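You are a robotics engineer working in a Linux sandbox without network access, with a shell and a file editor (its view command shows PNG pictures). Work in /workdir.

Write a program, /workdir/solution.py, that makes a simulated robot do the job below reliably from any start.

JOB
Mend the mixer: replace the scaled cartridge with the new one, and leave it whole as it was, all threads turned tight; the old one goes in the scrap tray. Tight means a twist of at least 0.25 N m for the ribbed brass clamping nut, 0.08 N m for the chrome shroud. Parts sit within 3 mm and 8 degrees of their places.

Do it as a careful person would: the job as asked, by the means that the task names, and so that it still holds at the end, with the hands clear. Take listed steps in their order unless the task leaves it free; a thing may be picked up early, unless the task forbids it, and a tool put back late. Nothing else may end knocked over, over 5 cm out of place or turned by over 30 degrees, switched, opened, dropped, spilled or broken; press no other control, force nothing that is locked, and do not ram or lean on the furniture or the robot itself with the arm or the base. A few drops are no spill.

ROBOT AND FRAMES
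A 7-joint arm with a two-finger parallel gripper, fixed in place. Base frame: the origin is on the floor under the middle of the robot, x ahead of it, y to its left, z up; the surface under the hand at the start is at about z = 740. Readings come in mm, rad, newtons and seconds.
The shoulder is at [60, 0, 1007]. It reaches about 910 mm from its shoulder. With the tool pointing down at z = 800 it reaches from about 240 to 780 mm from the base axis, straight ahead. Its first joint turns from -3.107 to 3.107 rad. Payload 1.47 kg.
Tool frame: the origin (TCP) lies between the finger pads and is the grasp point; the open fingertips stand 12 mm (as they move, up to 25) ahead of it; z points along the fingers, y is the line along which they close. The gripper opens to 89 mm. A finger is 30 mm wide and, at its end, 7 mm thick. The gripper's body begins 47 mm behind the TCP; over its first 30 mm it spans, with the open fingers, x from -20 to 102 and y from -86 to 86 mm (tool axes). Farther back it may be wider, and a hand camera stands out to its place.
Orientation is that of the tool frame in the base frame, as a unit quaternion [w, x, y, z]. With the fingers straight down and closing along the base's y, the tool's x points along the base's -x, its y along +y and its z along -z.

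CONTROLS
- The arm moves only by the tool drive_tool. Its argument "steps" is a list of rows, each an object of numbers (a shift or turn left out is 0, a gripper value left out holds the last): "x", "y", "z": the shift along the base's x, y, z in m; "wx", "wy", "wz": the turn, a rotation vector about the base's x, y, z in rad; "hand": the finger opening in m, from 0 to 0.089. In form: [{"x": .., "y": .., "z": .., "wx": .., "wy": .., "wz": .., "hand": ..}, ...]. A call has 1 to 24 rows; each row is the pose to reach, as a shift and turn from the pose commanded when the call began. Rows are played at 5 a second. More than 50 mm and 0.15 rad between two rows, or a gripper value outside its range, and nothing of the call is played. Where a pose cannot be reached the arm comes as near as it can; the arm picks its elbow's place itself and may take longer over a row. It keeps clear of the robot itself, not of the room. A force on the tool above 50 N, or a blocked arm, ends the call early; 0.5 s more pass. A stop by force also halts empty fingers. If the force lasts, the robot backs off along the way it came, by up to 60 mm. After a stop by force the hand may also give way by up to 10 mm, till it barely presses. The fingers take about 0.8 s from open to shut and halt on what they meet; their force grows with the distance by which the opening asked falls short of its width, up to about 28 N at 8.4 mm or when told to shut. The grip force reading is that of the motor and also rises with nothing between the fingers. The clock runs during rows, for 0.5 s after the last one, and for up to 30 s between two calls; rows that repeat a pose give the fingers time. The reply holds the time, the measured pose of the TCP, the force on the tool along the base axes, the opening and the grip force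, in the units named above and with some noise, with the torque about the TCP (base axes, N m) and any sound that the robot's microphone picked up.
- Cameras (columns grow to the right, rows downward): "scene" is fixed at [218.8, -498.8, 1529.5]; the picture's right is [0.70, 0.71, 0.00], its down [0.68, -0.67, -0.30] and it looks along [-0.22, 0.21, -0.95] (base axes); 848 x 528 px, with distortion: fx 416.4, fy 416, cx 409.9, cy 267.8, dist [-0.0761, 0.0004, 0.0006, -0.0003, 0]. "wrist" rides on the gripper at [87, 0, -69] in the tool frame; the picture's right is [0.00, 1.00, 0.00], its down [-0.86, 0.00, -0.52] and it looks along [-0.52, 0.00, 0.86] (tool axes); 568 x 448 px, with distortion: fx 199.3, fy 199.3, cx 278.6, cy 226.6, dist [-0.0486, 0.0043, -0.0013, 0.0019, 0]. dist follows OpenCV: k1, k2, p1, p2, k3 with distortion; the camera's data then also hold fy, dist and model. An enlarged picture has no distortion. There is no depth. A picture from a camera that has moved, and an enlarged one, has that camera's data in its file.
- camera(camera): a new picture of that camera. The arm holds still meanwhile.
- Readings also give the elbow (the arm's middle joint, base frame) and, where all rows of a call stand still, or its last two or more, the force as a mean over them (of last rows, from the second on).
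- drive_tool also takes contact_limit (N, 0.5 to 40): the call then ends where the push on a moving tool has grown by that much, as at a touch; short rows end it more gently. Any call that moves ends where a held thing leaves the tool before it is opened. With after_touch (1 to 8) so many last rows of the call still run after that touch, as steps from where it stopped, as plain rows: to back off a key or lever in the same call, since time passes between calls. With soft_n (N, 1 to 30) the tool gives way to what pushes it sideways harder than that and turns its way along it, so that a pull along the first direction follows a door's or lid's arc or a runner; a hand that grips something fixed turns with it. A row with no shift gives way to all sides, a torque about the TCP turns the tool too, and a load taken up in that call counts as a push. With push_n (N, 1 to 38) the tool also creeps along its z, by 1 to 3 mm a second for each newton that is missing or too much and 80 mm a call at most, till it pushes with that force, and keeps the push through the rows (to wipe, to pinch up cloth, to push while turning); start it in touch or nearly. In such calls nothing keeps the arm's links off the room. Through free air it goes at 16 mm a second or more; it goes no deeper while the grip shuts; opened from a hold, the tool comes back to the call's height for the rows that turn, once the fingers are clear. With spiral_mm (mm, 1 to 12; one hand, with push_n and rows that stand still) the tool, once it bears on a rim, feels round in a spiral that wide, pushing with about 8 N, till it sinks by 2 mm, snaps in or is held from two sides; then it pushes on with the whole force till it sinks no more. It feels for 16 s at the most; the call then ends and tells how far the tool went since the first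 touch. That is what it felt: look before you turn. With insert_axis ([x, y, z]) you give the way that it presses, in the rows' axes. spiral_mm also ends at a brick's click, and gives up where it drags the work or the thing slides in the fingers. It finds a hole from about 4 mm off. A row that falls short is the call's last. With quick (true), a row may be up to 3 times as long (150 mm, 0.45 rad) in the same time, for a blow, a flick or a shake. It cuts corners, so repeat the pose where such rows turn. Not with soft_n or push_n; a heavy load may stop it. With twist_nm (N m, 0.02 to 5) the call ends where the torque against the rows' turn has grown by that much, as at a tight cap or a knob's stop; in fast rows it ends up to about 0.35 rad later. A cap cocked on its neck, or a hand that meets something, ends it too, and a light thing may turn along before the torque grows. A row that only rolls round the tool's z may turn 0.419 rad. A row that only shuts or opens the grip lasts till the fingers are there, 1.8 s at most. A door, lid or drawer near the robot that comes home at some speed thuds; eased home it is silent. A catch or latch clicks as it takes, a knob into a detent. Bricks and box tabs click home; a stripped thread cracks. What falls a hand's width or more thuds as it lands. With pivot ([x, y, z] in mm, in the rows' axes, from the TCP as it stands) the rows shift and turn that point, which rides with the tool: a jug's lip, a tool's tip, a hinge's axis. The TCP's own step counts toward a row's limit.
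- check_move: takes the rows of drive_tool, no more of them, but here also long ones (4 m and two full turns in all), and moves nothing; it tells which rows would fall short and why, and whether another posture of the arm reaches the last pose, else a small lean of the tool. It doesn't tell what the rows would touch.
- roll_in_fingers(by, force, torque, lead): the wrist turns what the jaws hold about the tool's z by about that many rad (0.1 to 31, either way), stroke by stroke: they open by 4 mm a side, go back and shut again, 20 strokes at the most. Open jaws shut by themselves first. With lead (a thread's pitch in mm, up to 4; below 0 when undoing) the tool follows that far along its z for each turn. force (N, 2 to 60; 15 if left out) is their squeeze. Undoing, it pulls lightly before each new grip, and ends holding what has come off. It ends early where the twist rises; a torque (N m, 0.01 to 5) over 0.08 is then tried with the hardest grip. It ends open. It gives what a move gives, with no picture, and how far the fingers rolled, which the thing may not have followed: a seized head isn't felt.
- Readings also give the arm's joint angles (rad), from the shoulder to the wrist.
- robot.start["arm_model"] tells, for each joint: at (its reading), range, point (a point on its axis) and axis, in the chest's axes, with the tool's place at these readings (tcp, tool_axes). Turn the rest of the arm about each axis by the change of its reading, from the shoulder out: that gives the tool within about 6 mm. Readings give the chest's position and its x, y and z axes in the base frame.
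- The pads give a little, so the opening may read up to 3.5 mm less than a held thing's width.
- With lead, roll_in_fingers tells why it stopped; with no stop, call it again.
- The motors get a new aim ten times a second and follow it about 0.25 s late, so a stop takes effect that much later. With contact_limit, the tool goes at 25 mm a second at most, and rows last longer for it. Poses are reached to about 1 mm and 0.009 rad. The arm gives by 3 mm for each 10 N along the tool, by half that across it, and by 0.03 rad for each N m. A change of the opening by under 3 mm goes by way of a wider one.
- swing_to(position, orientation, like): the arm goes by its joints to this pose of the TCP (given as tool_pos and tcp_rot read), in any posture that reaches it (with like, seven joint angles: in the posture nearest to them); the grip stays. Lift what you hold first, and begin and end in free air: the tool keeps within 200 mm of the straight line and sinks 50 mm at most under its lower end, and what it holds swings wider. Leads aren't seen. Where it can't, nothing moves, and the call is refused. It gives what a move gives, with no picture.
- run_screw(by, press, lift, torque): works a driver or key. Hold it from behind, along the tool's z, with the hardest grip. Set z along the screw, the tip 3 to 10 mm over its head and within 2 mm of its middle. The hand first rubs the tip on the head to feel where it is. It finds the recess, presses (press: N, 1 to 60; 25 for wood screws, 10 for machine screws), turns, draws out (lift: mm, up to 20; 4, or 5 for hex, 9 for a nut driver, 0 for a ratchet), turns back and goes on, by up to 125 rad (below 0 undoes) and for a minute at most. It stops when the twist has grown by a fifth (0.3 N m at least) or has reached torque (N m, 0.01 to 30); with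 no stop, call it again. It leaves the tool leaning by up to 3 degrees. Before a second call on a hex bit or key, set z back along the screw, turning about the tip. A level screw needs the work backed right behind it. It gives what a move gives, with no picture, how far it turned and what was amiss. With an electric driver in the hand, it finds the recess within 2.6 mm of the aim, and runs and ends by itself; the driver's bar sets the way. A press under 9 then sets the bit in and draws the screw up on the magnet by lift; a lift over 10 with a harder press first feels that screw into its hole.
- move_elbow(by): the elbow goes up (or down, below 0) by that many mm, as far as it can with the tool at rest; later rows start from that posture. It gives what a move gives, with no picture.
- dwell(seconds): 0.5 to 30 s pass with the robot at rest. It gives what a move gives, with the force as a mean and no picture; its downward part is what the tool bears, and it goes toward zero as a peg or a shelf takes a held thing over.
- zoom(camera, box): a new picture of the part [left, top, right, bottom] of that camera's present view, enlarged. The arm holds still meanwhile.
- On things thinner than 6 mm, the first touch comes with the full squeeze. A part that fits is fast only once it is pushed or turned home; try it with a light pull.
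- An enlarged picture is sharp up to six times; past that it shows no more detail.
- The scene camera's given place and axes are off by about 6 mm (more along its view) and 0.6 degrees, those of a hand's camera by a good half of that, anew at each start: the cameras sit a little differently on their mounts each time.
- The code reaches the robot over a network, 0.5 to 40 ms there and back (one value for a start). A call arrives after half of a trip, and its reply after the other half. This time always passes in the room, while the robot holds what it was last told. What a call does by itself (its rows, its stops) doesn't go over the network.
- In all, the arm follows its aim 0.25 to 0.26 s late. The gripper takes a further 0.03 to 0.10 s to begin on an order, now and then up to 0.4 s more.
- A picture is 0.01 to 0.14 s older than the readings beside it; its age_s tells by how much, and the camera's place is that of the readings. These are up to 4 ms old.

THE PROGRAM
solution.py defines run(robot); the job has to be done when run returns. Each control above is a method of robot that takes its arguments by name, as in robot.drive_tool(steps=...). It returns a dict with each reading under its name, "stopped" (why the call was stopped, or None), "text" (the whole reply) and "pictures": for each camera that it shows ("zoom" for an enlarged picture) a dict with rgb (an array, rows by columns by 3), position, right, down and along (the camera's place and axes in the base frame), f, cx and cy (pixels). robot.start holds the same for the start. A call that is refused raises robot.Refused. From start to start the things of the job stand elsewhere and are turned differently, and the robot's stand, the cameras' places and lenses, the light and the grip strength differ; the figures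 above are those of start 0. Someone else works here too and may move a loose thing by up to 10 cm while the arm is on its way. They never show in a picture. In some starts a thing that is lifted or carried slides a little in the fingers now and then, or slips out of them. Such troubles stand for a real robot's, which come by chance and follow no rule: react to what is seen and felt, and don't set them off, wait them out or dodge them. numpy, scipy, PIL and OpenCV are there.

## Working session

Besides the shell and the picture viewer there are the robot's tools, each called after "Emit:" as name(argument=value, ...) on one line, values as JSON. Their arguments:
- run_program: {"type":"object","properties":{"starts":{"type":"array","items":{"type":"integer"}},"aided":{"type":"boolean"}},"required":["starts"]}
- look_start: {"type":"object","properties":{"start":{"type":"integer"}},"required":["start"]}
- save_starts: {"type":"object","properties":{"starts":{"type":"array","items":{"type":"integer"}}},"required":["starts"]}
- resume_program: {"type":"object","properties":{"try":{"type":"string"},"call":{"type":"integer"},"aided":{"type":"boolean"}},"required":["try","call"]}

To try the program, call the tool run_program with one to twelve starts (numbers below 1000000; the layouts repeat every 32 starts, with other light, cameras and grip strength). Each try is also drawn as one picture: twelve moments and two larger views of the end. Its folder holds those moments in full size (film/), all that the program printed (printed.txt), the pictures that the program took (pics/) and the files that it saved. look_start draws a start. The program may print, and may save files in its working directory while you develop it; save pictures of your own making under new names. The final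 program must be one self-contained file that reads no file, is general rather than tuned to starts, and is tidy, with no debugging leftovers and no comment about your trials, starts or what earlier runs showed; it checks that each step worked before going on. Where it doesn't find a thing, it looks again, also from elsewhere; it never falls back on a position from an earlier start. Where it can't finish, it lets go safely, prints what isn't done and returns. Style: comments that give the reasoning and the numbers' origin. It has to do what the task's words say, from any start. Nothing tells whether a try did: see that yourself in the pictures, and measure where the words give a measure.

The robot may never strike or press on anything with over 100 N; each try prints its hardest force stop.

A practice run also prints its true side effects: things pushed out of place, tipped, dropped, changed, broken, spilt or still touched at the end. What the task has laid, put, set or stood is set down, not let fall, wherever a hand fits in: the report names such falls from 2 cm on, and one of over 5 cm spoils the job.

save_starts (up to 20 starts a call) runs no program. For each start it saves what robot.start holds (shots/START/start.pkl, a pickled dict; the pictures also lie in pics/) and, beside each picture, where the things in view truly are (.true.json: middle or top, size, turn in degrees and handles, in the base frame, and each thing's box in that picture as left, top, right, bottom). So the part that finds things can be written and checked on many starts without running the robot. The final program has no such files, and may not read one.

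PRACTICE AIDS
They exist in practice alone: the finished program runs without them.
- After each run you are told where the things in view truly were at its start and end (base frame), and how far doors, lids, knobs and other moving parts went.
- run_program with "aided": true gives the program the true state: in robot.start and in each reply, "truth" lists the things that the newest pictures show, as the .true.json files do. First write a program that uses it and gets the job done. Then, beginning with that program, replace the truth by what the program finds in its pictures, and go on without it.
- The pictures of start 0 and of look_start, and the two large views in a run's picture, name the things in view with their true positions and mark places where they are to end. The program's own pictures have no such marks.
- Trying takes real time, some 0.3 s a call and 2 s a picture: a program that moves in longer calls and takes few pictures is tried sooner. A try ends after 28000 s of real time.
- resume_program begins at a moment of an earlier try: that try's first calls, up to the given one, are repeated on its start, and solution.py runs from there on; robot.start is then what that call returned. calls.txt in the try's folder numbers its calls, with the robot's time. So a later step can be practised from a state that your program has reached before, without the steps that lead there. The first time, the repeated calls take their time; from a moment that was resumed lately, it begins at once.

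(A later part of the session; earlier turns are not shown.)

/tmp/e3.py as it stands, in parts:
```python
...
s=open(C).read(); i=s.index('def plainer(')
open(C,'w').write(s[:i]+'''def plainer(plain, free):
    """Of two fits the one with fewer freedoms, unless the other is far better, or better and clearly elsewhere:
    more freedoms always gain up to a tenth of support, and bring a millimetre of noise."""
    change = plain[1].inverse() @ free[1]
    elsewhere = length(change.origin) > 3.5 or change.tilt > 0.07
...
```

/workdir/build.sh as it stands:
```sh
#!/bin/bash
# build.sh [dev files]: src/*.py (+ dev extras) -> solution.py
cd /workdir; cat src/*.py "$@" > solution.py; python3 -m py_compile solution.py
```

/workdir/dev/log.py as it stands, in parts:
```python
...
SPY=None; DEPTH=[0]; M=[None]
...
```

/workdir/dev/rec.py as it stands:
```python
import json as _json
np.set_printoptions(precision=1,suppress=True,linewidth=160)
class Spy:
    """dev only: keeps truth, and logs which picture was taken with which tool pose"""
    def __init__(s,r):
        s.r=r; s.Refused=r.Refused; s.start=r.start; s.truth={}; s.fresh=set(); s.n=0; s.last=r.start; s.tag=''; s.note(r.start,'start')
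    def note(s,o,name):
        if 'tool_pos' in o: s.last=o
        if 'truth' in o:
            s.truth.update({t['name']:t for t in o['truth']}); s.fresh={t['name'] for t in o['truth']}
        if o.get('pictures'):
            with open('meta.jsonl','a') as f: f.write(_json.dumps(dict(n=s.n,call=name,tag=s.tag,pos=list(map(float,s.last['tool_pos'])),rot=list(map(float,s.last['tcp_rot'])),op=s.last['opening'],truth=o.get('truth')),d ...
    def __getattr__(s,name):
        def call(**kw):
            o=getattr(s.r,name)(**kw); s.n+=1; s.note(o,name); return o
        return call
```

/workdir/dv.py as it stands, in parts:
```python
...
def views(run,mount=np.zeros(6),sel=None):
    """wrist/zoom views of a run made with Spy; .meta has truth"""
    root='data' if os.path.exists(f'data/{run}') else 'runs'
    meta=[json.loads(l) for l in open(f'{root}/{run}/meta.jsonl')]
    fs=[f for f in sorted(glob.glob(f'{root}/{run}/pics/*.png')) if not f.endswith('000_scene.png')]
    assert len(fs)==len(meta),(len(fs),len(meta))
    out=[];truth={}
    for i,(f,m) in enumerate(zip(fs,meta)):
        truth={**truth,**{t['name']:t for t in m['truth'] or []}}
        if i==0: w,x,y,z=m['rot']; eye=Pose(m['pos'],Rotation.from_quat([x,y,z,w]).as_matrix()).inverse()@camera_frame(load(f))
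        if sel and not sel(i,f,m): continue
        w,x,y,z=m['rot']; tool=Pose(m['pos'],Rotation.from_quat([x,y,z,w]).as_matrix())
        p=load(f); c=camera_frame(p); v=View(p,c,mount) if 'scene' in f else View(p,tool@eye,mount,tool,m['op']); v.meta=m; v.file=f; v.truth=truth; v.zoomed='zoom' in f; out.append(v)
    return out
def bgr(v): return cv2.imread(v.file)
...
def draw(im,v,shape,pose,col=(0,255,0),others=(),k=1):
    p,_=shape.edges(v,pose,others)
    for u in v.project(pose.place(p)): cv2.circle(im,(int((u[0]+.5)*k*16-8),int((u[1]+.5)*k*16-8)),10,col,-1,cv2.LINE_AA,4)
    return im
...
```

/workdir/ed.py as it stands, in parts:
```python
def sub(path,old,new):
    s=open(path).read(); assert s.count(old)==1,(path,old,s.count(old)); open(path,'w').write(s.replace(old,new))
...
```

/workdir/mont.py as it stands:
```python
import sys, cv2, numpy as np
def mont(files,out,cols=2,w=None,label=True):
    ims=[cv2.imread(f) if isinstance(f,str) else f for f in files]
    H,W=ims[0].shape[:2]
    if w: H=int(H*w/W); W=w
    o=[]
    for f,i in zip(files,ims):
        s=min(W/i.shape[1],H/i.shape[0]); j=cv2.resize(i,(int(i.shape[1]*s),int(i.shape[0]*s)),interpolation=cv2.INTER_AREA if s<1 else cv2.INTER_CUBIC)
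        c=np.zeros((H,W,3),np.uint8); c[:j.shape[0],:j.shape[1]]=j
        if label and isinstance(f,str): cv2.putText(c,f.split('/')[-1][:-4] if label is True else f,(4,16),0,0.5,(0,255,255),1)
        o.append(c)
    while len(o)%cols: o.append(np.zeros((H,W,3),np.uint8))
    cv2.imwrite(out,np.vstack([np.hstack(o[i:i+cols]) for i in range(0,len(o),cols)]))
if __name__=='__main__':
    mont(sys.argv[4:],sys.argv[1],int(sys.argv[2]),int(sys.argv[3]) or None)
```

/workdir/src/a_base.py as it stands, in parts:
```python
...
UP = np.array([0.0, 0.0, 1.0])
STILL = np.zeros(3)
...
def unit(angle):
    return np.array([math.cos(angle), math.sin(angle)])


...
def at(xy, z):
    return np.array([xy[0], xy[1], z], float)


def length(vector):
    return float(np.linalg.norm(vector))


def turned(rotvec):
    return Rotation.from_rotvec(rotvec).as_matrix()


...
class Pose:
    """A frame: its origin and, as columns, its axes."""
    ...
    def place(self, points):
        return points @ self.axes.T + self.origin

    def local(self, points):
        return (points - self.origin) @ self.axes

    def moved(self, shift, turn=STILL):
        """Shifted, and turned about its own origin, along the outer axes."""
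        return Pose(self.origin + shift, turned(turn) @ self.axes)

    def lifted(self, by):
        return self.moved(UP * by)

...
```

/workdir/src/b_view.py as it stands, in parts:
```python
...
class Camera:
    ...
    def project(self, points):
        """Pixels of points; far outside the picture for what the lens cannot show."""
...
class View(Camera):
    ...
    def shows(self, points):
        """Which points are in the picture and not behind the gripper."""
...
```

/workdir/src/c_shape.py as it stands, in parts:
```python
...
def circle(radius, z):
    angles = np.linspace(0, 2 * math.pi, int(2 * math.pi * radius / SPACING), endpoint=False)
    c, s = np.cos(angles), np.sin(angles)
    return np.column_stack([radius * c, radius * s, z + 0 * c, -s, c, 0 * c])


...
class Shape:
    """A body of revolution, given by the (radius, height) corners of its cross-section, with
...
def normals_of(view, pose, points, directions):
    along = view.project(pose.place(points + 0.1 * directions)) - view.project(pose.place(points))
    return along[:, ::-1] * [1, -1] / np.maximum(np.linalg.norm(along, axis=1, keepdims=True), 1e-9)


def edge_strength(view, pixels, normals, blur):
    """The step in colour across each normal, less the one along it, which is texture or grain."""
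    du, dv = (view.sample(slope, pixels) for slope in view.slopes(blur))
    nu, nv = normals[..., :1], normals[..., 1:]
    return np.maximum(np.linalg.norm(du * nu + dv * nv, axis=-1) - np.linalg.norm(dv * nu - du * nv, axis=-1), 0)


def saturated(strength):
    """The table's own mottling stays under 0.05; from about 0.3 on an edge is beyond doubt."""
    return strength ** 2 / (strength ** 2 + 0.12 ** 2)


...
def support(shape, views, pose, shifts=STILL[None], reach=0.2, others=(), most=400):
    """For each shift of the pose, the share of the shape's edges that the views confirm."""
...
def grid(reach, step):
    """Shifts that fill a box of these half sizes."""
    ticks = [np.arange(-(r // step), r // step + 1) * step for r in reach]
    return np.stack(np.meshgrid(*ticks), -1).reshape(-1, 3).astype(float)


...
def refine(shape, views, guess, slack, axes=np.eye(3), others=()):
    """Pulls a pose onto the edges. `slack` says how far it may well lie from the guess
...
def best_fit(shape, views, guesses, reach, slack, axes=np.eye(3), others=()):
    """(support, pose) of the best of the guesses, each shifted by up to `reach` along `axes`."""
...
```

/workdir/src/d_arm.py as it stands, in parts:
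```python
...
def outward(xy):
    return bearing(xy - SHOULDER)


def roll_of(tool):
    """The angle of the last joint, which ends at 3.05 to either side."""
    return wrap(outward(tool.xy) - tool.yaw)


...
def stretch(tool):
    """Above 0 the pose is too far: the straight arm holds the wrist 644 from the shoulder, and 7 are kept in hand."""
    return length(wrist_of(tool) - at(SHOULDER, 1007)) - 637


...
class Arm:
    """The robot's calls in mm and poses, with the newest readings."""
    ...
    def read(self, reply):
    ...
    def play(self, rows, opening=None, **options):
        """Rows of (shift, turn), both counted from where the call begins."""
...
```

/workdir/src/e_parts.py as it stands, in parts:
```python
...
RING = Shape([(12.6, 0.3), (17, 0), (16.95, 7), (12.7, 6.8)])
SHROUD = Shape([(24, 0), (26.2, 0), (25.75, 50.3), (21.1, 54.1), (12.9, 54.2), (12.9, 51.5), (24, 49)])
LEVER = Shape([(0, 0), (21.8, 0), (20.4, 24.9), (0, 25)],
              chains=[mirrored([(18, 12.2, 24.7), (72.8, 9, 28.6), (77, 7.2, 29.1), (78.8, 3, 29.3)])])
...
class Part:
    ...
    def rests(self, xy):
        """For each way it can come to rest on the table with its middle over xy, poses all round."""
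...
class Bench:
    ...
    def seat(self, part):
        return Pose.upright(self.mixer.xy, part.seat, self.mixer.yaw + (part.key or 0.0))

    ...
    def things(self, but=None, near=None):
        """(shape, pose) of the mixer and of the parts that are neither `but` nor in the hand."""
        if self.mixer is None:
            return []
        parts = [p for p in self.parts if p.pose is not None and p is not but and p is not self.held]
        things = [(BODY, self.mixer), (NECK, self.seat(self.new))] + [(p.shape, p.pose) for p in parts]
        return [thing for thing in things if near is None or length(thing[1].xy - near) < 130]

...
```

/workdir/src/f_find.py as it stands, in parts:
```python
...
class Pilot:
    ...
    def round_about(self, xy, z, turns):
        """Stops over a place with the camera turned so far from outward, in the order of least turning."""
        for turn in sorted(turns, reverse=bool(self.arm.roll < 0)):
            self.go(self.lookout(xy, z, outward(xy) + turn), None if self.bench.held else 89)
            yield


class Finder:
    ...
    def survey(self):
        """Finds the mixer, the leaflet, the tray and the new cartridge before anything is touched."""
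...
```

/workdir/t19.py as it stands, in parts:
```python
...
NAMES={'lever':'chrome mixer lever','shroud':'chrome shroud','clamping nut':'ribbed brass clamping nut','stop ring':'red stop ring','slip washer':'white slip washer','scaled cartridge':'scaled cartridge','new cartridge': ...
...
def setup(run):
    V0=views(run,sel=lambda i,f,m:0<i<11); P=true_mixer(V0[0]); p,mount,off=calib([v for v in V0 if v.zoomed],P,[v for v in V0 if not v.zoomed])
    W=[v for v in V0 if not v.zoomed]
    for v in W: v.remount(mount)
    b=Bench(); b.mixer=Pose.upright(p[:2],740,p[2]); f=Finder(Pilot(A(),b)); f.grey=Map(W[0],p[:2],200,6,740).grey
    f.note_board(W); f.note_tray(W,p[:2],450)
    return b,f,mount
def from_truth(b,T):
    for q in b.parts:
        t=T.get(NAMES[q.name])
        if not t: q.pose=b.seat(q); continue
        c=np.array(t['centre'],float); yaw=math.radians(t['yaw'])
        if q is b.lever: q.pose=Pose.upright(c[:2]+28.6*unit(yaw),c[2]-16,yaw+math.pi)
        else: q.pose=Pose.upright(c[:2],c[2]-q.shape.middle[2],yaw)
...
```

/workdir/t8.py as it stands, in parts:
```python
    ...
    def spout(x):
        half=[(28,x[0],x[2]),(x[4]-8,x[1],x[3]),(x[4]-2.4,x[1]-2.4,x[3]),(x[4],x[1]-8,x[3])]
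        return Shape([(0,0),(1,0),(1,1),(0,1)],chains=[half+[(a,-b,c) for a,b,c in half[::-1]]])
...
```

```bash
cd /workdir && cat > t40.py <<'E'
from t19 import *
run='026_start5'; b,f,mount=setup(run)
V=views(run,mount,sel=lambda i,fn,m:m['n'] in range(25,31) or m['n'] in range(131,148))
for v in V: print(v.meta['n'],v.meta['tag'],v.file[-14:],v.tool.origin)
W=[v for v in V if 'wrist' in v.file][3:6]
ims=[]
for v in W:
    im=cv2.resize(bgr(v),None,fx=1.0,fy=1.0)
    for xy in ([781,-114],[398,92]):
        u=v.project(at(xy,752)); cv2.circle(im,(int(u[0]),int(u[1])),12,(0,255,0),1)
    ims.append(im)
ims+= [bgr(v) for v in V if v.zoomed][-3:]
mont(ims,'v/a.png',3)
E
python3 t40.py
```

```text
26 find lever /033_wrist.png [374.7 469.6 978.8]
28 find lever /035_wrist.png [372.9 469.7 979.2]
30 find lever /038_wrist.png [374.3 470.5 980.9]
133 find shroud /158_wrist.png [516.4 329.9 981.1]
135 find shroud /161_wrist.png [517.1 329.3 979.4]
137 find shroud /163_wrist.png [516.6 329.4 980. ]
141 look_on_table shroud s/167_zoom.png [ 756.3 -111.2  858.6]
143 look_on_table shroud s/169_zoom.png [ 754.8 -110.2  860.4]
145 look_on_table shroud s/171_zoom.png [396.8  91.1 860.2]
147 look_on_table shroud s/174_zoom.png [398.9  92.  860.6]
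```

View /workdir/v/a.png

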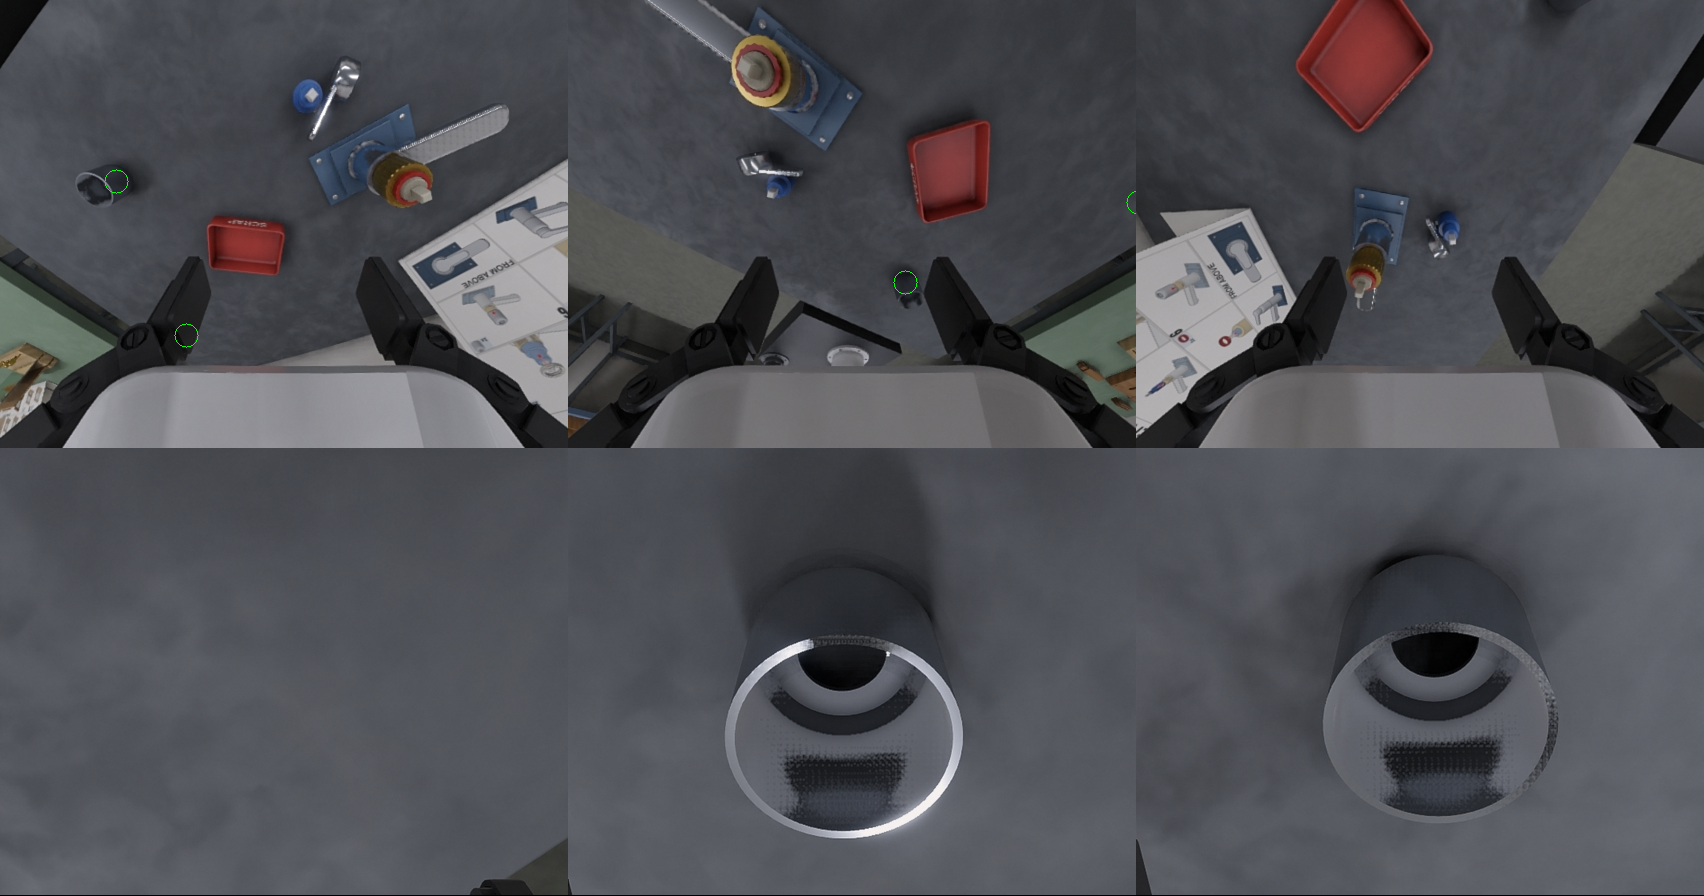

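```bash
cd /workdir && cat > t41.py <<'E'
from t19 import *
run='026_start5'; b,f,mount=setup(run)
V=views(run,mount,sel=lambda i,fn,m:m['n'] in (133,135,145,147))
ims=[]
for v in V[:2]:
    im=bgr(v); P=grid([1000,1000,0],3)+at(v.tool.xy,752); s=v.shows(P); u=v.project(P)
    ok=(u>0).all(1)&(u<[567,447]).all(1)&~s
    for x,y in u[ok].astype(int): im[y,x]=(0,0,255)
    ims.append(im)
for v in V[2:]:
    ims.append(draw(bgr(v),v,SHROUD,Pose([395.2,89.7,794.2],turned([math.pi,0,0]))))
run='026_start1'; b,f,mount=setup(run)
V=views(run,mount,sel=lambda i,fn,m:'zoom' in fn and m['n'] in (*range(36,44),*range(54,58),*range(240,246)))
for v in V: print(v.meta['n'],v.meta['tag'],v.file[-14:],v.tool.origin)
ims+=[bgr(v) for v in V]
mont(ims,'v/a.png',4,w=480)
E
python3 t41.py
```

```text
39 look_on_table lever s/050_zoom.png [349.6 505.2 919.8]
43 look_on_table lever s/055_zoom.png [353.8 503.1 979.6]
55 look_on_table lever s/071_zoom.png [395.8 529.6 950.2]
57 look_on_table lever s/073_zoom.png [394.  529.3 889.6]
243 look_on_mixer stop ring /1125_zoom.png [470.3 471.1 928.3]
245 look_on_mixer stop ring /1127_zoom.png [469.5 469.8 929.8]
```

View /workdir/v/a.png

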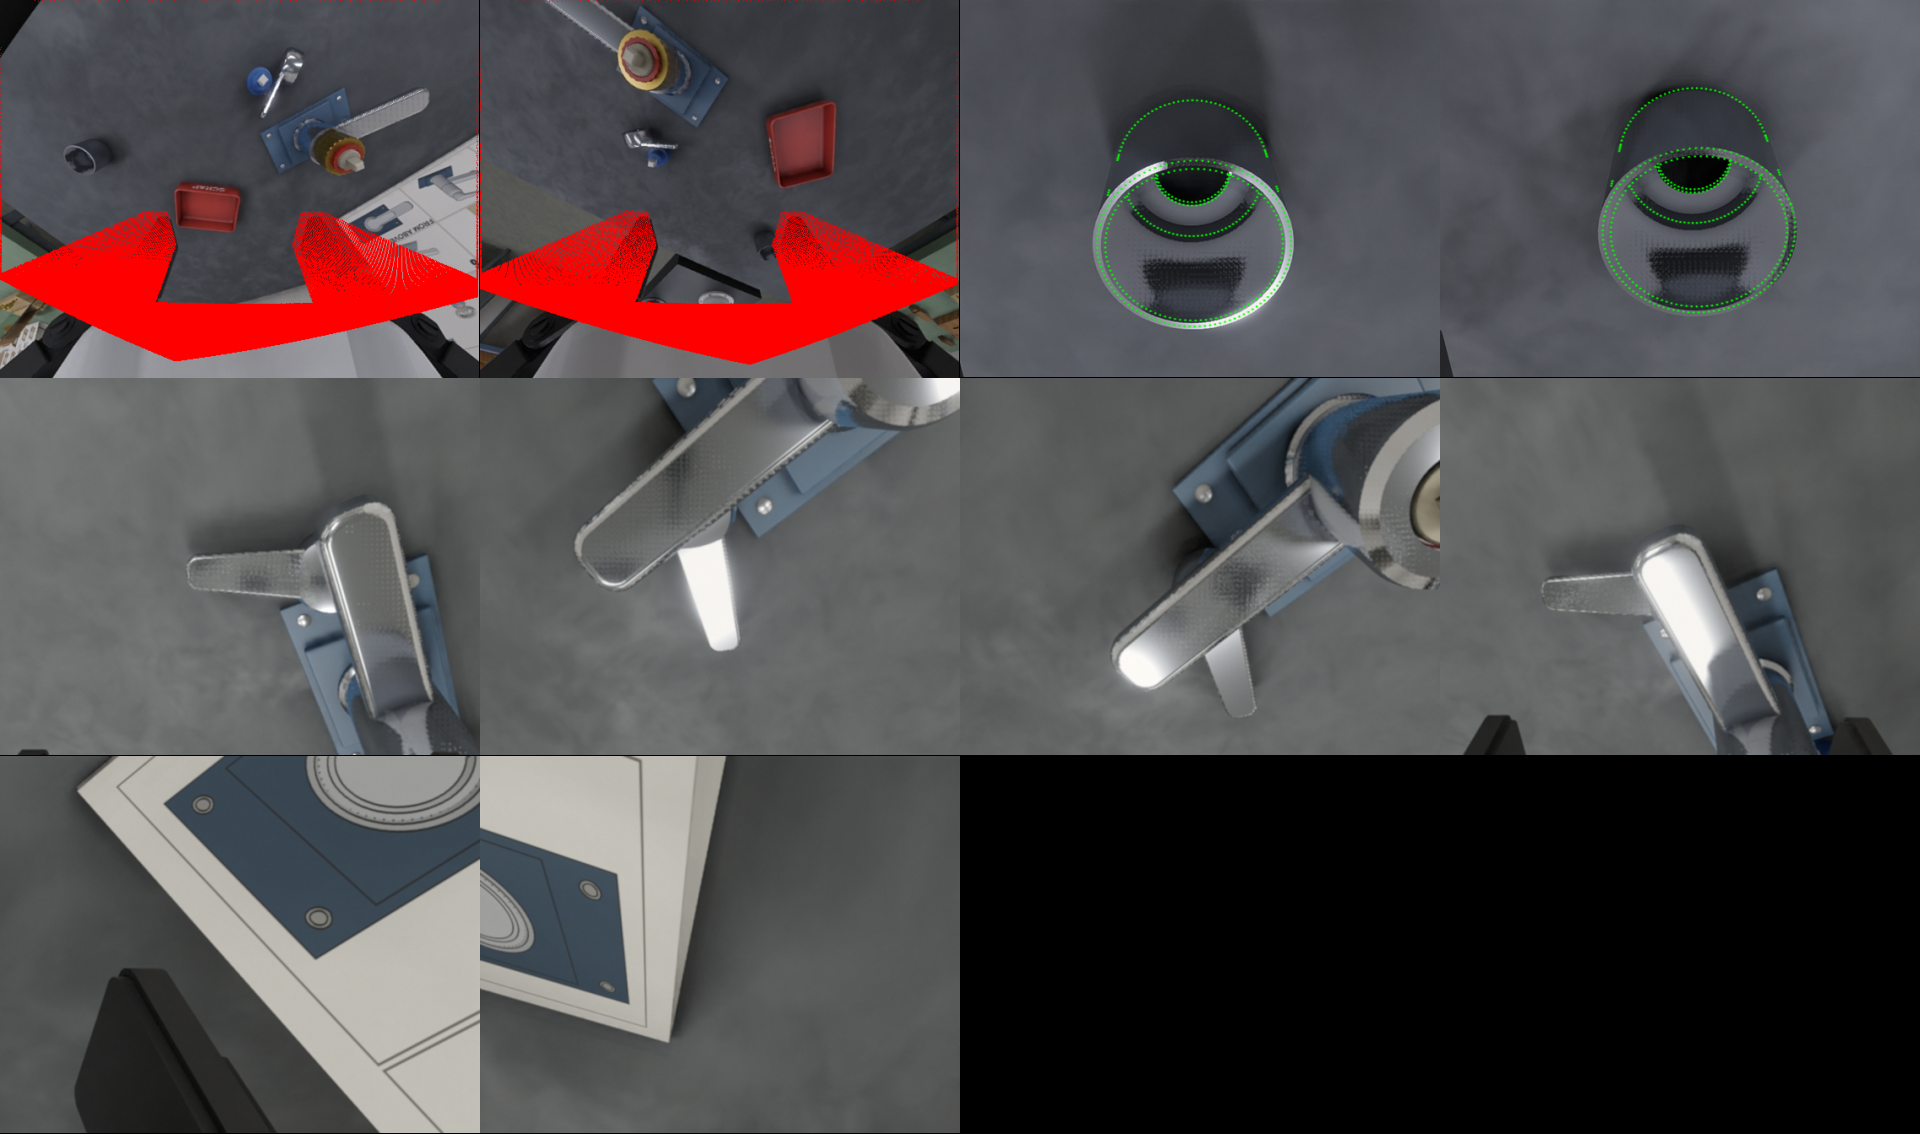

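```bash
cd /workdir
cat > dev/e_elbow.py <<'E'
def main(m):
    mv=Arm.move
    def move(s,goal,*a,**k):
        mv(s,goal,*a,**k); print(f"move to {goal.origin} stretch {stretch(goal):.0f} off {length(goal.origin-s.tool.origin):.1f} J",np.round(SPY.last['joint angles'],2).tolist(),'model roll %.2f'%roll_of(goal),'elbow',SPY.last['elbow'])
    Arm.move=move
    m.finder.survey()
    for xy in ([798,42],[751,-62],[858,99]):
        for _ in m.pilot.round_about(np.array(xy,float),860,(-0.9,0.9)): pass
        for _ in m.pilot.round_about(m.bench.mixer.xy,980,(-2,0,2)): pass
    for by in (300,300,-100,100):
        try:
            r=SPY.move_elbow(by=by); m.arm.read(r); print(r['text'])
        except SPY.Refused as e: print('refused',e)
    # a move beyond the last joint's range
    m.arm.play([(STILL,UP*0.4*k) for k in range(1,20)]); print(SPY.last['text'], SPY.last['stopped'])
    m.arm.play([(at(unit(outward(m.arm.tool.xy))*30*k,0),STILL) for k in range(1,15)]); print(SPY.last['text'], SPY.last['stopped'])
E
./build.sh dev/rec.py dev/log.py dev/e_elbow.py
```

```text
(no output)
```

Emit:
run_program(starts=[1], aided=true)

```text
start 1: the program ran to its end; ended at 119 s after 35 calls; force stops 0; side effects: none; picture: runs/027_start1/film.png
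truly, at the start (base frame, mm): new cartridge middle [561.0, 423.0, 776.0], turned -116.0 degrees; chrome mixer lever middle [450.0, 491.0, 891.0], turned -45.0 degrees; chrome shroud middle [470.0, 470.0, 847.0], turned -45.0 degrees; scrap top [668.0, 313.0, 744.0], turned -58.0 degrees
truly, at the end (base frame, mm): new cartridge middle [561.0, 423.0, 776.0], turned -116.0 degrees; chrome mixer lever middle [450.0, 491.0, 891.0], turned -45.0 degrees; chrome shroud middle [470.0, 470.0, 847.0], turned -45.0 degrees; scrap top [668.0, 313.0, 744.0], turned -58.0 degrees; scrap tray middle [668.0, 313.0, 757.0], turned -58.0 degrees; leaflet middle [401.0, 882.0, 873.0], turned -48.0 degrees
1.264, 0.061, 1.335, -2.03]
elbow: [181.4, 151.4, 1231.2]
out of reach, approached as far as the arm can: row 1
chest position: [0.0, -0.1, 1007.0]
chest axes: [[1.0, 0.0, 0.0], [0.0, 1.0, 0.0], [0.0, 0.0, 1.0]]
clock: 114.7
tool_pos: [470.4, 469.8, 979.5]
tcp_rot: [0.001, 0.145, 0.989, 0.001]
ft_force: [-0.1, 0.9, -0.1]
ft_torque: [0.03, 0.02, -0.01]
opening: 88.7
finger_force: 0.0
joint angles: [0.932, 0.545, -0.113, 1.264, 0.061, 1.335, -2.03]
elbow: [181.4, 151.4, 1231.2]
out of reach, approached as far as the arm can: row 1
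chest position: [0.0, -0.1, 1007.0]
chest axes: [[1.0, 0.0, 0.0], [0.0, 1.0, 0.0], [0.0, 0.0, 1.0]]
clock: 116.7
tool_pos: [470.4, 469.9, 979.5]
tcp_rot: [-0.001, 0.144, 0.99, 0.001]
ft_force: [0.3, -1.4, -0.4]
ft_torque: [0.03, 0.02, -0.02]
opening: 88.7
finger_force: 0.1
joint angles: [1.574, 1.115, -1.578, 1.187, 1.148, 1.742, -2.503]
elbow: [112.1, 262.5, 1138.0]
chest position: [0.0, -0.1, 1007.0]
chest axes: [[1.0, 0.0001, 0.0], [-0.0001, 1.0, 0.0], [0.0, 0.0, 1.0]]
clock: 118.7
tool_pos: [470.7, 469.6, 979.9]
tcp_rot: [0.0, 0.144, 0.99, 0.001]
ft_force: [-0.5, 0.5, 0.1]
ft_torque: [0.02, 0.01, 0.0]
opening: 88.7
finger_force: 0.1
joint angles: [0.956, 0.548, -0.15, 1.26, 0.082, 1.337, -2.044]
elbow: [179.2, 156.6, 1229.0]
chest position: [0.0, -0.1, 1007.0]
chest axes: [[1.0, 0.0, 0.0], [0.0, 1.0, 0.0], [0.0, 0.0, 1.0]]
Traceback (most recent call last):
  File "solution.py", line 625, in play
    self.read(self.robot.drive_tool(steps=steps, **options))
              ~~~~~~~~~~~~~~~~~~~~~^^^^^^^^^^^^^^^^^^^^^^^^
  File "solution.py", line 1598, in call
    o=getattr(s.r,name)(**kw); s.n+=1; s.note(o,name); return o
Refused: 7.2 is not a number from -6.98132 to 6.98132

During handling of the above exception, another exception occurred:

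Traceback (most recent call last):
  File "solution.py", line 1667, in run
    try: main(M[0])
         ~~~~^^^^^^
  File "solution.py", line 1685, in main
    m.arm.play([(STILL,UP*0.4*k) for k in range(1,20)]); print(SPY.last['text'], SPY.last['stopped'])
    ~~~~~~~~~~^^^^^^^^^^^^^^^^^^^^^^^^^^^^^^^^^^^^^^^^^
  File "solution.py", line 627, in play
    raise Trouble(f"a move was refused: {refusal}")
<run_path>.Trouble: a move was refused: 7.2 is not a number from -6.98132 to 6.98132
 118.7 #34   end
```

```bash
cd /workdir && grep -e "^move" -e "^clock" -e "^joint" -e "out of" runs/027_start1/printed.txt | cut -c1-200
```

```text
move to [ 424.   417.3 1040. ] stretch -83 off 2.3 J [0.96, 0.27, -0.13, 1.5, 0.03, 1.38, -0.02] model roll 0.00 elbow [139.3, 100.6, 1276.2]
move to [418.6 463.8 965. ] stretch -87 off 2.8 J [1.23, 0.42, -0.39, 1.53, 0.16, 1.23, 2.32] model roll 2.42 elbow [136.0, 147.7, 1256.1]
move to [478.1 411.9 935. ] stretch -97 off 1.3 J [0.95, 0.43, -0.21, 1.57, 0.09, 1.15, 0.65] model roll 0.71 elbow [169.8, 133.3, 1251.9]
move to [418.6 463.8 935. ] stretch -98 off 2.0 J [0.88, 0.43, 0.04, 1.57, -0.02, 1.15, -0.71] model roll -0.73 elbow [165.5, 131.0, 1255.2]
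move to [478.1 411.9 965. ] stretch -87 off 1.4 J [0.57, 0.41, 0.26, 1.51, -0.11, 1.23, -2.37] model roll -2.43 elbow [189.9, 101.2, 1254.0]
move to [763.4  40.  860. ] stretch -1 off 1.5 J [0.15, 1.02, -0.21, 0.81, 0.19, 1.33, -0.97] model roll -0.90 elbow [334.3, 32.9, 1117.5]
move to [763.4  40.  860. ] stretch -1 off 1.8 J [0.24, 1.08, -0.49, 0.75, 0.43, 1.38, 0.76] model roll 0.90 elbow [336.6, 42.1, 1102.6]
move to [470.4 470.1 980. ] stretch -46 off 2.9 J [1.24, 0.62, -0.58, 1.23, 0.33, 1.38, 1.83] model roll 2.00 elbow [156.5, 182.3, 1219.4]
move to [470.4 470.1 980. ] stretch -46 off 5.0 J [1.03, 0.54, -0.25, 1.28, 0.13, 1.34, -0.07] model roll 0.00 elbow [173.0, 159.6, 1235.6]
move to [470.4 470.1 980. ] stretch -46 off 2.5 J [0.81, 0.56, 0.07, 1.24, -0.04, 1.35, -1.98] model roll -2.00 elbow [193.7, 148.3, 1226.1]
move to [751. -62. 860.] stretch -11 off 2.7 J [0.09, 0.97, -0.38, 0.93, 0.33, 1.29, -1.03] model roll -0.90 elbow [330.8, 4.5, 1131.0]
move to [751. -62. 860.] stretch -11 off 2.0 J [0.21, 1.03, -0.65, 0.92, 0.56, 1.34, 0.68] model roll 0.90 elbow [334.6, 26.4, 1120.1]
move to [470.4 470.1 980. ] stretch -46 off 1.1 J [1.31, 0.64, -0.7, 1.25, 0.4, 1.39, 1.78] model roll 2.00 elbow [146.0, 192.6, 1216.9]
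move to [470.4 470.1 980. ] stretch -46 off 1.1 J [1.09, 0.57, -0.35, 1.25, 0.19, 1.35, -0.1] model roll 0.00 elbow [169.3, 168.3, 1226.8]
move to [470.4 470.1 980. ] stretch -46 off 0.6 J [0.9, 0.55, -0.06, 1.25, 0.03, 1.34, -2.02] model roll -2.00 elbow [186.4, 150.4, 1229.0]
move to [758.8  86.7 860. ] stretch -1 off 0.5 J [0.28, 1.05, -0.37, 0.79, 0.33, 1.35, -1.02] model roll -0.90 elbow [333.5, 56.2, 1112.5]
move to [758.8  86.7 860. ] stretch -1 off 2.0 J [0.36, 1.1, -0.62, 0.76, 0.55, 1.4, 0.72] model roll 0.90 elbow [332.0, 70.9, 1102.4]
move to [470.4 470.1 980. ] stretch -46 off 3.3 J [1.36, 0.66, -0.78, 1.25, 0.45, 1.4, 1.76] model roll 2.00 elbow [140.2, 197.4, 1216.2]
move to [470.4 470.1 980. ] stretch -46 off 3.3 J [1.16, 0.6, -0.46, 1.24, 0.26, 1.36, -0.14] model roll 0.00 elbow [165.2, 177.5, 1221.6]
move to [470.4 470.1 980. ] stretch -46 off 0.7 J [0.93, 0.55, -0.11, 1.26, 0.06, 1.34, -2.03] model roll -2.00 elbow [181.4, 151.4, 1231.2]
clock: 113.8
joint angles: [0.932, 0.545, -0.113, 1.264, 0.061, 1.335, -2.03]
out of reach, approached as far as the arm can: row 1
clock: 114.7
joint angles: [0.932, 0.545, -0.113, 1.264, 0.061, 1.335, -2.03]
out of reach, approached as far as the arm can: row 1
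clock: 116.7
joint angles: [1.574, 1.115, -1.578, 1.187, 1.148, 1.742, -2.503]
clock: 118.7
joint angles: [0.956, 0.548, -0.15, 1.26, 0.082, 1.337, -2.044]
```

```bash
cd /workdir && cat ed.py && ls t*.py | tr '\n' ' ' && cat t9.py | head -60
```

```text
def sub(path,old,new):
    s=open(path).read(); assert s.count(old)==1,(path,old,s.count(old)); open(path,'w').write(s.replace(old,new))
def between(path,a,b,new):
    s=open(path).read(); i=s.index(a); j=s.index(b,i); open(path,'w').write(s[:i]+new+s[j:])
A,B,C,D,E,F,G=['/workdir/src/'+n+'.py' for n in 'a_base b_view c_shape d_arm e_parts f_find g_job'.split()]
t1.py t10.py t11.py t12.py t13.py t14.py t15.py t16.py t17.py t18.py t19.py t2.py t20.py t21.py t22.py t23.py t24.py t25.py t26.py t27.py t28.py t29.py t3.py t30.py t31.py t32.py t33.py t34.py t35.py t36.py t37.py t38.py t4.py t40.py t41.py t5.py t6.py t7.py t8.py t9.py tq.py from t8 import *
sets=getsets('new cartridge',*S['new cartridge'])
def cart(x): return Shape([(0,0),(17.5,0),(17.5,33.7),(11.9,33.7),(11.8,53.6),(0,54)],[[(-x[0],-x[0],54),(x[0],x[0],x[1])],[(17,-x[2],x[3]),(x[4],x[2],x[5])]])
x=fit(cart,[4.5,71.5,4,12,20.5,22],sets,(.5,.25,.12)); show(cart(x),sets,'c',4)
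sets=getsets('scaled cartridge',None,820,('on',),'none')
def neck(x): return Shape([(x[0],0),(x[1],0),(x[1],x[2]),(x[0],x[2])],chains=[[(x[1]-.6,s*x[3],x[4]),(x[1]-.6,s*x[3],x[2]),(x[0]-.6,s*x[3],x[2]),(x[0]-.6,s*x[3],x[4])] for s in (1,-1)])
x=fit(neck,[18.2,20,21.5,4.5,11],sets,(.5,.25,.12)); show(neck(x),sets,'d')
```

```bash
cd /workdir && sed -i "s/fs=\[f for f in sorted(glob.glob(f'{root}\/{run}\/pics\/\*.png')) if/fs=[f for f in sorted(glob.glob(f'{root}\/{run}\/pics\/*.png'),key=lambda f:int(os.path.basename(f).split('_')[0])) if/" dv.py && cat > t42.py <<'E'
from t19 import *
run='026_start5'; b,f,mount=setup(run)
V=views(run,mount,sel=lambda i,fn,m:'zoom' in fn and m['tag']=='look_on_table shroud' and length(np.array(m['pos'][:2])-[395,90])<15)
print(len(V))
pose=Pose([395.2,89.7,794.2],turned([math.pi,0,0]))
pose=refine(SHROUD,V[:4],pose,[3,3,0,0,0,0]); print(pose.origin,support(SHROUD,V[:4],pose))
R=np.arange(10,28,.25); Z=np.arange(-3,58,.5); S=np.zeros((len(Z),len(R)))
for v in V[:4]:
    eye=pose.local(v.frame.origin)
    for i,z in enumerate(Z):
        for j,r in enumerate(R):
            c=circle(r,z); p,d=c[:,:3],c[:,3:]
            if z>1:
                t=z/(z-eye[2]); q=p+t*(eye-p); k=np.hypot(q[:,0],q[:,1])<23.5; p,d=p[k],d[k]
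            if len(p)<8: continue
            n=normals_of(v,pose,p,d); S[i,j]+=saturated(edge_strength(v,v.project(pose.place(p)),n,1.0)).mean()/4
pk=np.argwhere((S==ndimage.maximum_filter(S,5))&(S>0.3))
for i,j in sorted(pk,key=lambda k:-S[k[0],k[1]])[:14]: print(R[j],Z[i],round(S[i,j],2))
ims=[draw(cv2.resize(bgr(v),None,fx=1.5,fy=1.5),v,SHROUD,pose,k=1.5) for v in V[:2]]
cv2.imwrite('v/a.png',np.hstack([i[100:620,200:660] for i in ims]+[cv2.resize(cv2.cvtColor((S*255).astype(np.uint8),cv2.COLOR_GRAY2BGR),(300,520))]))
E
python3 t42.py
```

```text
7
[395.9   89.94 794.2 ] [0.45]
13.0 52.0 0.94
12.5 50.5 0.94
12.0 48.5 0.93
25.75 46.5 0.83
24.75 44.5 0.83
26.75 48.0 0.82
19.25 47.0 0.78
21.75 52.0 0.74
23.75 55.5 0.73
24.5 57.5 0.71
26.75 -2.0 0.65
26.0 0.0 0.6
12.5 34.5 0.53
24.5 -2.0 0.5
```

View /workdir/v/a.png

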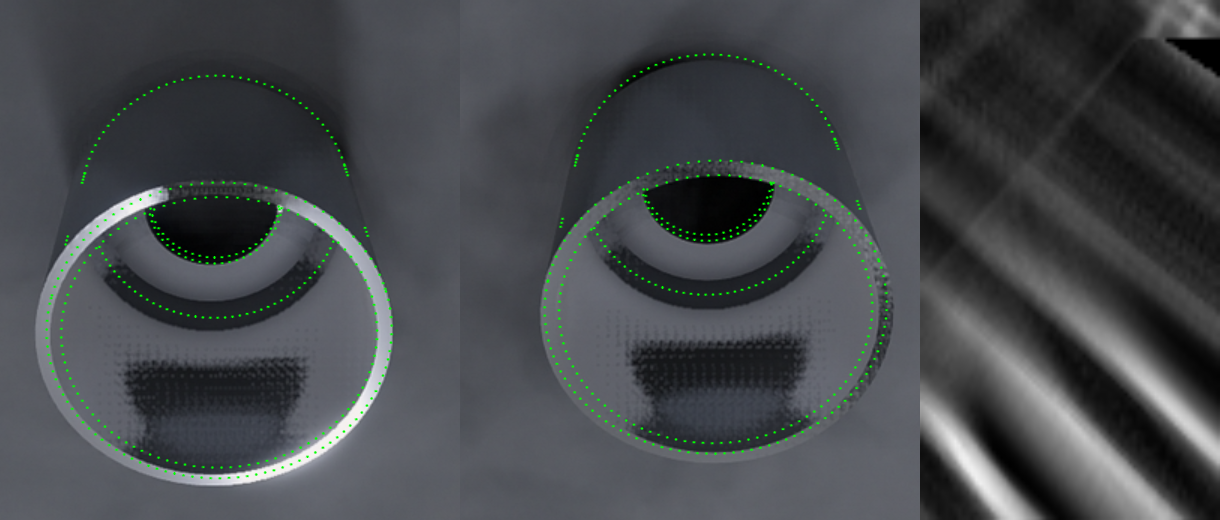

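```bash
cd /workdir && cat > t43.py <<'E'
from t19 import *
run='026_start5'; b,f,mount=setup(run)
V=views(run,mount,sel=lambda i,fn,m:'zoom' in fn and m['tag']=='look_on_table shroud' and length(np.array(m['pos'][:2])-[395,90])<15)[:4]
def sh(x): return Shape([(x[0],0),(x[1],0),(25.75,50.3),(21.1,54.1),(12.9,54.2),(12.9,51.5),(x[2],51.5),(x[0],x[3])])
def po(x): return Pose([x[4],x[5],x[6]],turned([math.pi,0,0]))
x=np.array([24.3,26.5,21.6,44.5,395.9,89.9,795.5]); sc=lambda x:support(sh(x),V,po(x),most=2000)[0]
best=sc(x)
for st in (.5,.25,.12):
    imp=True
    while imp:
        imp=False
        for k in range(len(x)):
            for s in (st,-st):
                y=x.copy(); y[k]+=s; v=sc(y)
                if v>best: best,x,imp=v,y,True
print(x,best)
y=x.copy(); y[6]=794.2; y[1]=26.2; p=refine(sh(y),V,po(y),[3,3,0,0,0,0]); print(support(sh(y),V,p)); p=refine(sh(y),V,po(y),[3,3,3,0,0,0]); print(p.origin,support(sh(y),V,p))
ims=[draw(cv2.resize(bgr(v),None,fx=1.5,fy=1.5),v,sh(x),po(x),k=1.5) for v in V[:2]]
cv2.imwrite('v/a.png',np.hstack([i[100:620,200:660] for i in ims]))
E
python3 t43.py
```

```text
[ 24.68  27.    20.97  45.51 395.15  90.15 795.13] 0.8255141433106594
[0.55]
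[395.06  90.17 794.94] [0.58]
```

View /workdir/v/a.png

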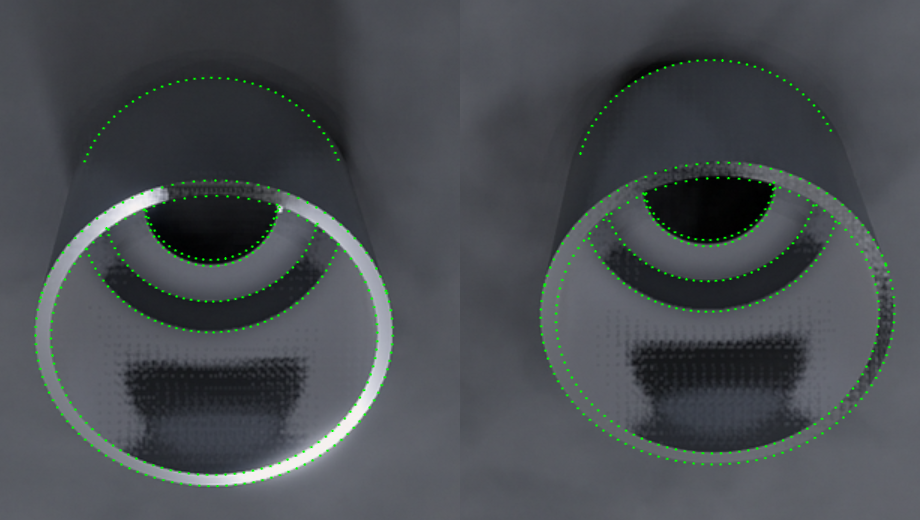

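```bash
cd /workdir && cat > t44.py <<'E'
# collect view sets (views,pose,others,kind) per part from stored aided runs
from t19 import *
import pickle
def groups(V):
    out=[]
    for v in V:
        n=3 if 'cartridge' in v.meta['tag'] else 2
        if out and out[-1][-1].meta['tag']==v.meta['tag'] and len(out[-1])<n and v.meta['n']-out[-1][-1].meta['n']<6: out[-1].append(v)
        else: out.append([v])
    return out
def collect(name,runs):
    S=[]
    for run in runs:
        b,f,mount=setup(run); part=next(p for p in b.parts if p.name==name)
        V=views(run,mount,sel=lambda i,fn,m:'zoom' in fn and m['tag'] in ('look_on_table '+name,'look_on_mixer '+name))
        seen=[]
        for g in groups(V):
            t=g[-1].truth.get(NAMES[name]); c=np.array(t['centre'],float)
            if len(g)<2 or length(g[-1].tool.xy-c[:2])>45 or any(length(c-s)<2 for s in seen): continue
            seen.append(c); from_truth(b,g[-1].truth); others=b.things(but=part,near=c[:2])
            if 'mixer' in g[0].meta['tag']:
                k=0.1*(part.key is not None); s=b.seat(part); slack=[1,1,2,0,0.05*(part.shape is LEVER),k]
                sc,p=best_fit(part.shape,g,[s.moved(STILL,UP*j*k/3) for j in range(-3,4)],[1,1,3],slack,s.axes,others); ax=s.axes; kind='mixer'
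            else:
                fits=[]
                for poses in part.rests(c[:2]):
                    slack=[3,3,0,0,0,0.1*(len(poses)>1)]; fits.append((*best_fit(part.shape,g,poses,[16,16,0],slack,others=others),slack))
                sc,p,slack=max(fits,key=lambda x:x[0]); ax=np.eye(3); kind='table%d'%round(math.degrees(math.acos(np.clip(p.axes[2,2],-1,1))))
            print(run,kind,round(sc,2),c,t.get('tilt'))
            S.append(dict(views=g,pose=p,others=others,kind=kind,slack=slack,axes=ax,run=run))
    return S
def fitshape(make,x,S,steps=(.5,.25,.12),floor=None):
    x=np.array(x,float)
    kinds={s['kind'] for s in S}; w={k:1/sum(s['kind']==k for s in S)**0.5 for k in kinds}
    def score(x):
        sh=make(x); return sum(w[s['kind']]*support(sh,s['views'],floor(sh,s) if floor else s['pose'],others=s['others'],most=1000)[0] for s in S)/sum(w[s['kind']] for s in S)
    for st in steps:
        best=score(x)
        for _ in range(3):
            imp=False
            for k in range(len(x)):
                for d in (st,-st):
                    while True:
                        y=x.copy(); y[k]+=d; v=score(y)
                        if v>best+1e-4: best,x,imp=v,y,True
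                        else: break
            if not imp: break
        sh=make(x)
        for s in S: s['pose']=refine(sh,s['views'],floor(sh,s) if floor else s['pose'],s['slack'],s['axes'],s['others'])
        print(st,x.round(2).tolist(),round(score(x),3),flush=True)
    for s in S: print(s['run'],s['kind'],support(sh,s['views'],s['pose'],others=s['others']).round(2),s['pose'].origin)
    return x
def ground(sh,s):
    p=s['pose']
    return p if s['kind']=='mixer' else p.lifted(740-p.place(sh.fixed[:,:3])[:,2].min())
RUNS=['025_start4','025_start7','025_start10','025_start23','026_start5']
if __name__=='__main__':
    S=collect('shroud',RUNS)
    def sh(x): return Shape([(x[0],0),(x[1],0),(x[2],x[3]),(x[4],x[5]),(x[6],x[5]),(x[6],x[7]),(x[8],x[7]),(x[0],x[9])])
    fitshape(sh,[24.7,26.9,25.9,50.8,21.1,54.7,12.9,51.5,21,45.5],S,floor=ground)
E
time python3 t44.py
```

```text
026_start5 table180 0.43 [395.  90. 767.] 180
0.5 [23.7, 25.9, 25.9, 50.8, 21.6, 54.7, 12.4, 54.0, 21.0, 45.0] 0.564
0.25 [23.7, 25.9, 25.9, 50.8, 21.85, 54.7, 13.15, 54.0, 21.0, 45.0] 0.575
0.12 [23.7, 25.9, 25.9, 50.92, 21.85, 54.82, 13.27, 54.36, 21.0, 45.24] 0.572
026_start5 table180 [0.57] [394.13  89.47 794.82]
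real	0m49.080s
user	0m45.879s
sys	0m0.650s
```

```bash
cd /workdir && python3 - <<'E'
import json,collections
for r in ('025_start4','023_start10'):
    M=[json.loads(l) for l in open(f'data/{r}/meta.jsonl')]
    print(collections.Counter((m['tag'],m['call']) for m in M))
E
nproc; ls data
```

```text
Counter({('look_in_hand ', 'zoom'): 12, ('find new cartridge', 'zoom'): 6, ('find lever', 'zoom'): 6, ('survey ', 'camera'): 5, ('survey ', 'zoom'): 5, ('find slip washer', 'zoom'): 4, ('find clamping nut', 'zoom'): 4, ('find stop ring', 'zoom'): 4, ('find shroud', 'zoom'): 4, ('find scaled cartridge', 'zoom'): 3, ('find lever', 'camera'): 3, ('', 'start'): 1, ('find_tray ', 'camera'): 1})
Counter({('find scaled cartridge', 'zoom'): 48, ('find scaled cartridge', 'camera'): 18, ('find shroud', 'zoom'): 14, ('find shroud', 'camera'): 6, ('survey ', 'camera'): 5, ('survey ', 'zoom'): 5, ('look_in_hand ', 'zoom'): 5, ('find lever', 'camera'): 3, ('find stop ring', 'camera'): 3, ('find clamping nut', 'camera'): 3, ('find slip washer', 'camera'): 3, ('find lever', 'zoom'): 2, ('find stop ring', 'zoom'): 2, ('find clamping nut', 'zoom'): 2, ('find slip washer', 'zoom'): 2, ('', 'start'): 1})
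2
016_start10
016_start18
016_start19
016_start2
016_start23
016_start24
016_start26
016_start3
016_start4
016_start5
017_start12
017_start3
021_start3
022_start26
022_start4
023_start10
024_start7
025_start10
025_start23
025_start4
025_start7
026_start1
026_start5
cal17.pkl
cal27.pkl
fing.npy
```

```bash
cd /workdir && python3 - <<'E'
from ed import *
sub('t44.py',"('look_on_table '+name,'look_on_mixer '+name)","('look_on_table '+name,'look_on_mixer '+name,'find '+name)")
sub('t44.py',"if 'mixer' in g[0].meta['tag']:","if c[2]>815:")
sub('t44.py',"RUNS=['025_start4',","RUNS=['023_start10','025_start4',")
sub('t44.py',"fits.append((*best_fit(part.shape,g,poses,[16,16,0],slack,others=others),slack))","fits.append((*best_fit(part.shape,g,poses,[16,16,0],slack,others=others),slack))")
sub(E,"SHROUD = Shape([(24, 0), (26.2, 0), (25.75, 50.3), (21.1, 54.1), (12.9, 54.2), (12.9, 51.5), (24, 49)])",
 "SHROUD = Shape([(24.7, 0), (27, 0), (25.9, 50.8), (21.1, 54.8), (12.9, 54.8), (12.9, 51.5), (21, 51.5), (24.7, 45.5)])")
E
time python3 t44.py
```

```text
025_start4 table0 0.73 [ 166. -520.  767.] 0
025_start4 mixer 0.63 [ 329. -541.  847.] 0
025_start7 table0 0.75 [485. 390. 767.] 0
025_start7 mixer 0.7 [615. 250. 847.] 0
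025_start10 table0 0.74 [625.  90. 767.] 0
025_start10 mixer 0.7 [615. 250. 847.] 0
025_start23 table0 0.74 [ 463. -110.  767.] 0
025_start23 mixer 0.69 [ 682. -188.  847.] 0
026_start5 table180 0.8 [395.  90. 767.] 180
0.5 [24.7, 26.9, 25.4, 51.3, 21.1, 54.7, 12.9, 52.5, 21.0, 45.5] 0.753
0.25 [24.7, 26.9, 25.4, 51.05, 20.85, 54.7, 12.9, 52.5, 21.25, 45.5] 0.757
0.12 [24.82, 26.9, 25.4, 51.05, 20.97, 54.7, 13.02, 52.26, 21.25, 45.5] 0.761
025_start4 table0 [0.77] [ 165.81 -519.42  740.  ]
025_start4 mixer [0.74] [ 328.84 -541.    820.35]
025_start7 table0 [0.78] [485.29 390.5  740.  ]
025_start7 mixer [0.72] [615.05 250.12 819.87]
025_start10 table0 [0.77] [625.06  90.04 740.  ]
025_start10 mixer [0.72] [614.82 250.22 819.92]
025_start23 table0 [0.76] [ 463.44 -110.53  740.  ]
025_start23 mixer [0.72] [ 682.31 -187.51  819.99]
026_start5 table180 [0.82] [395.11  90.16 794.7 ]
real	1m58.213s
user	1m55.309s
sys	0m2.345s
```

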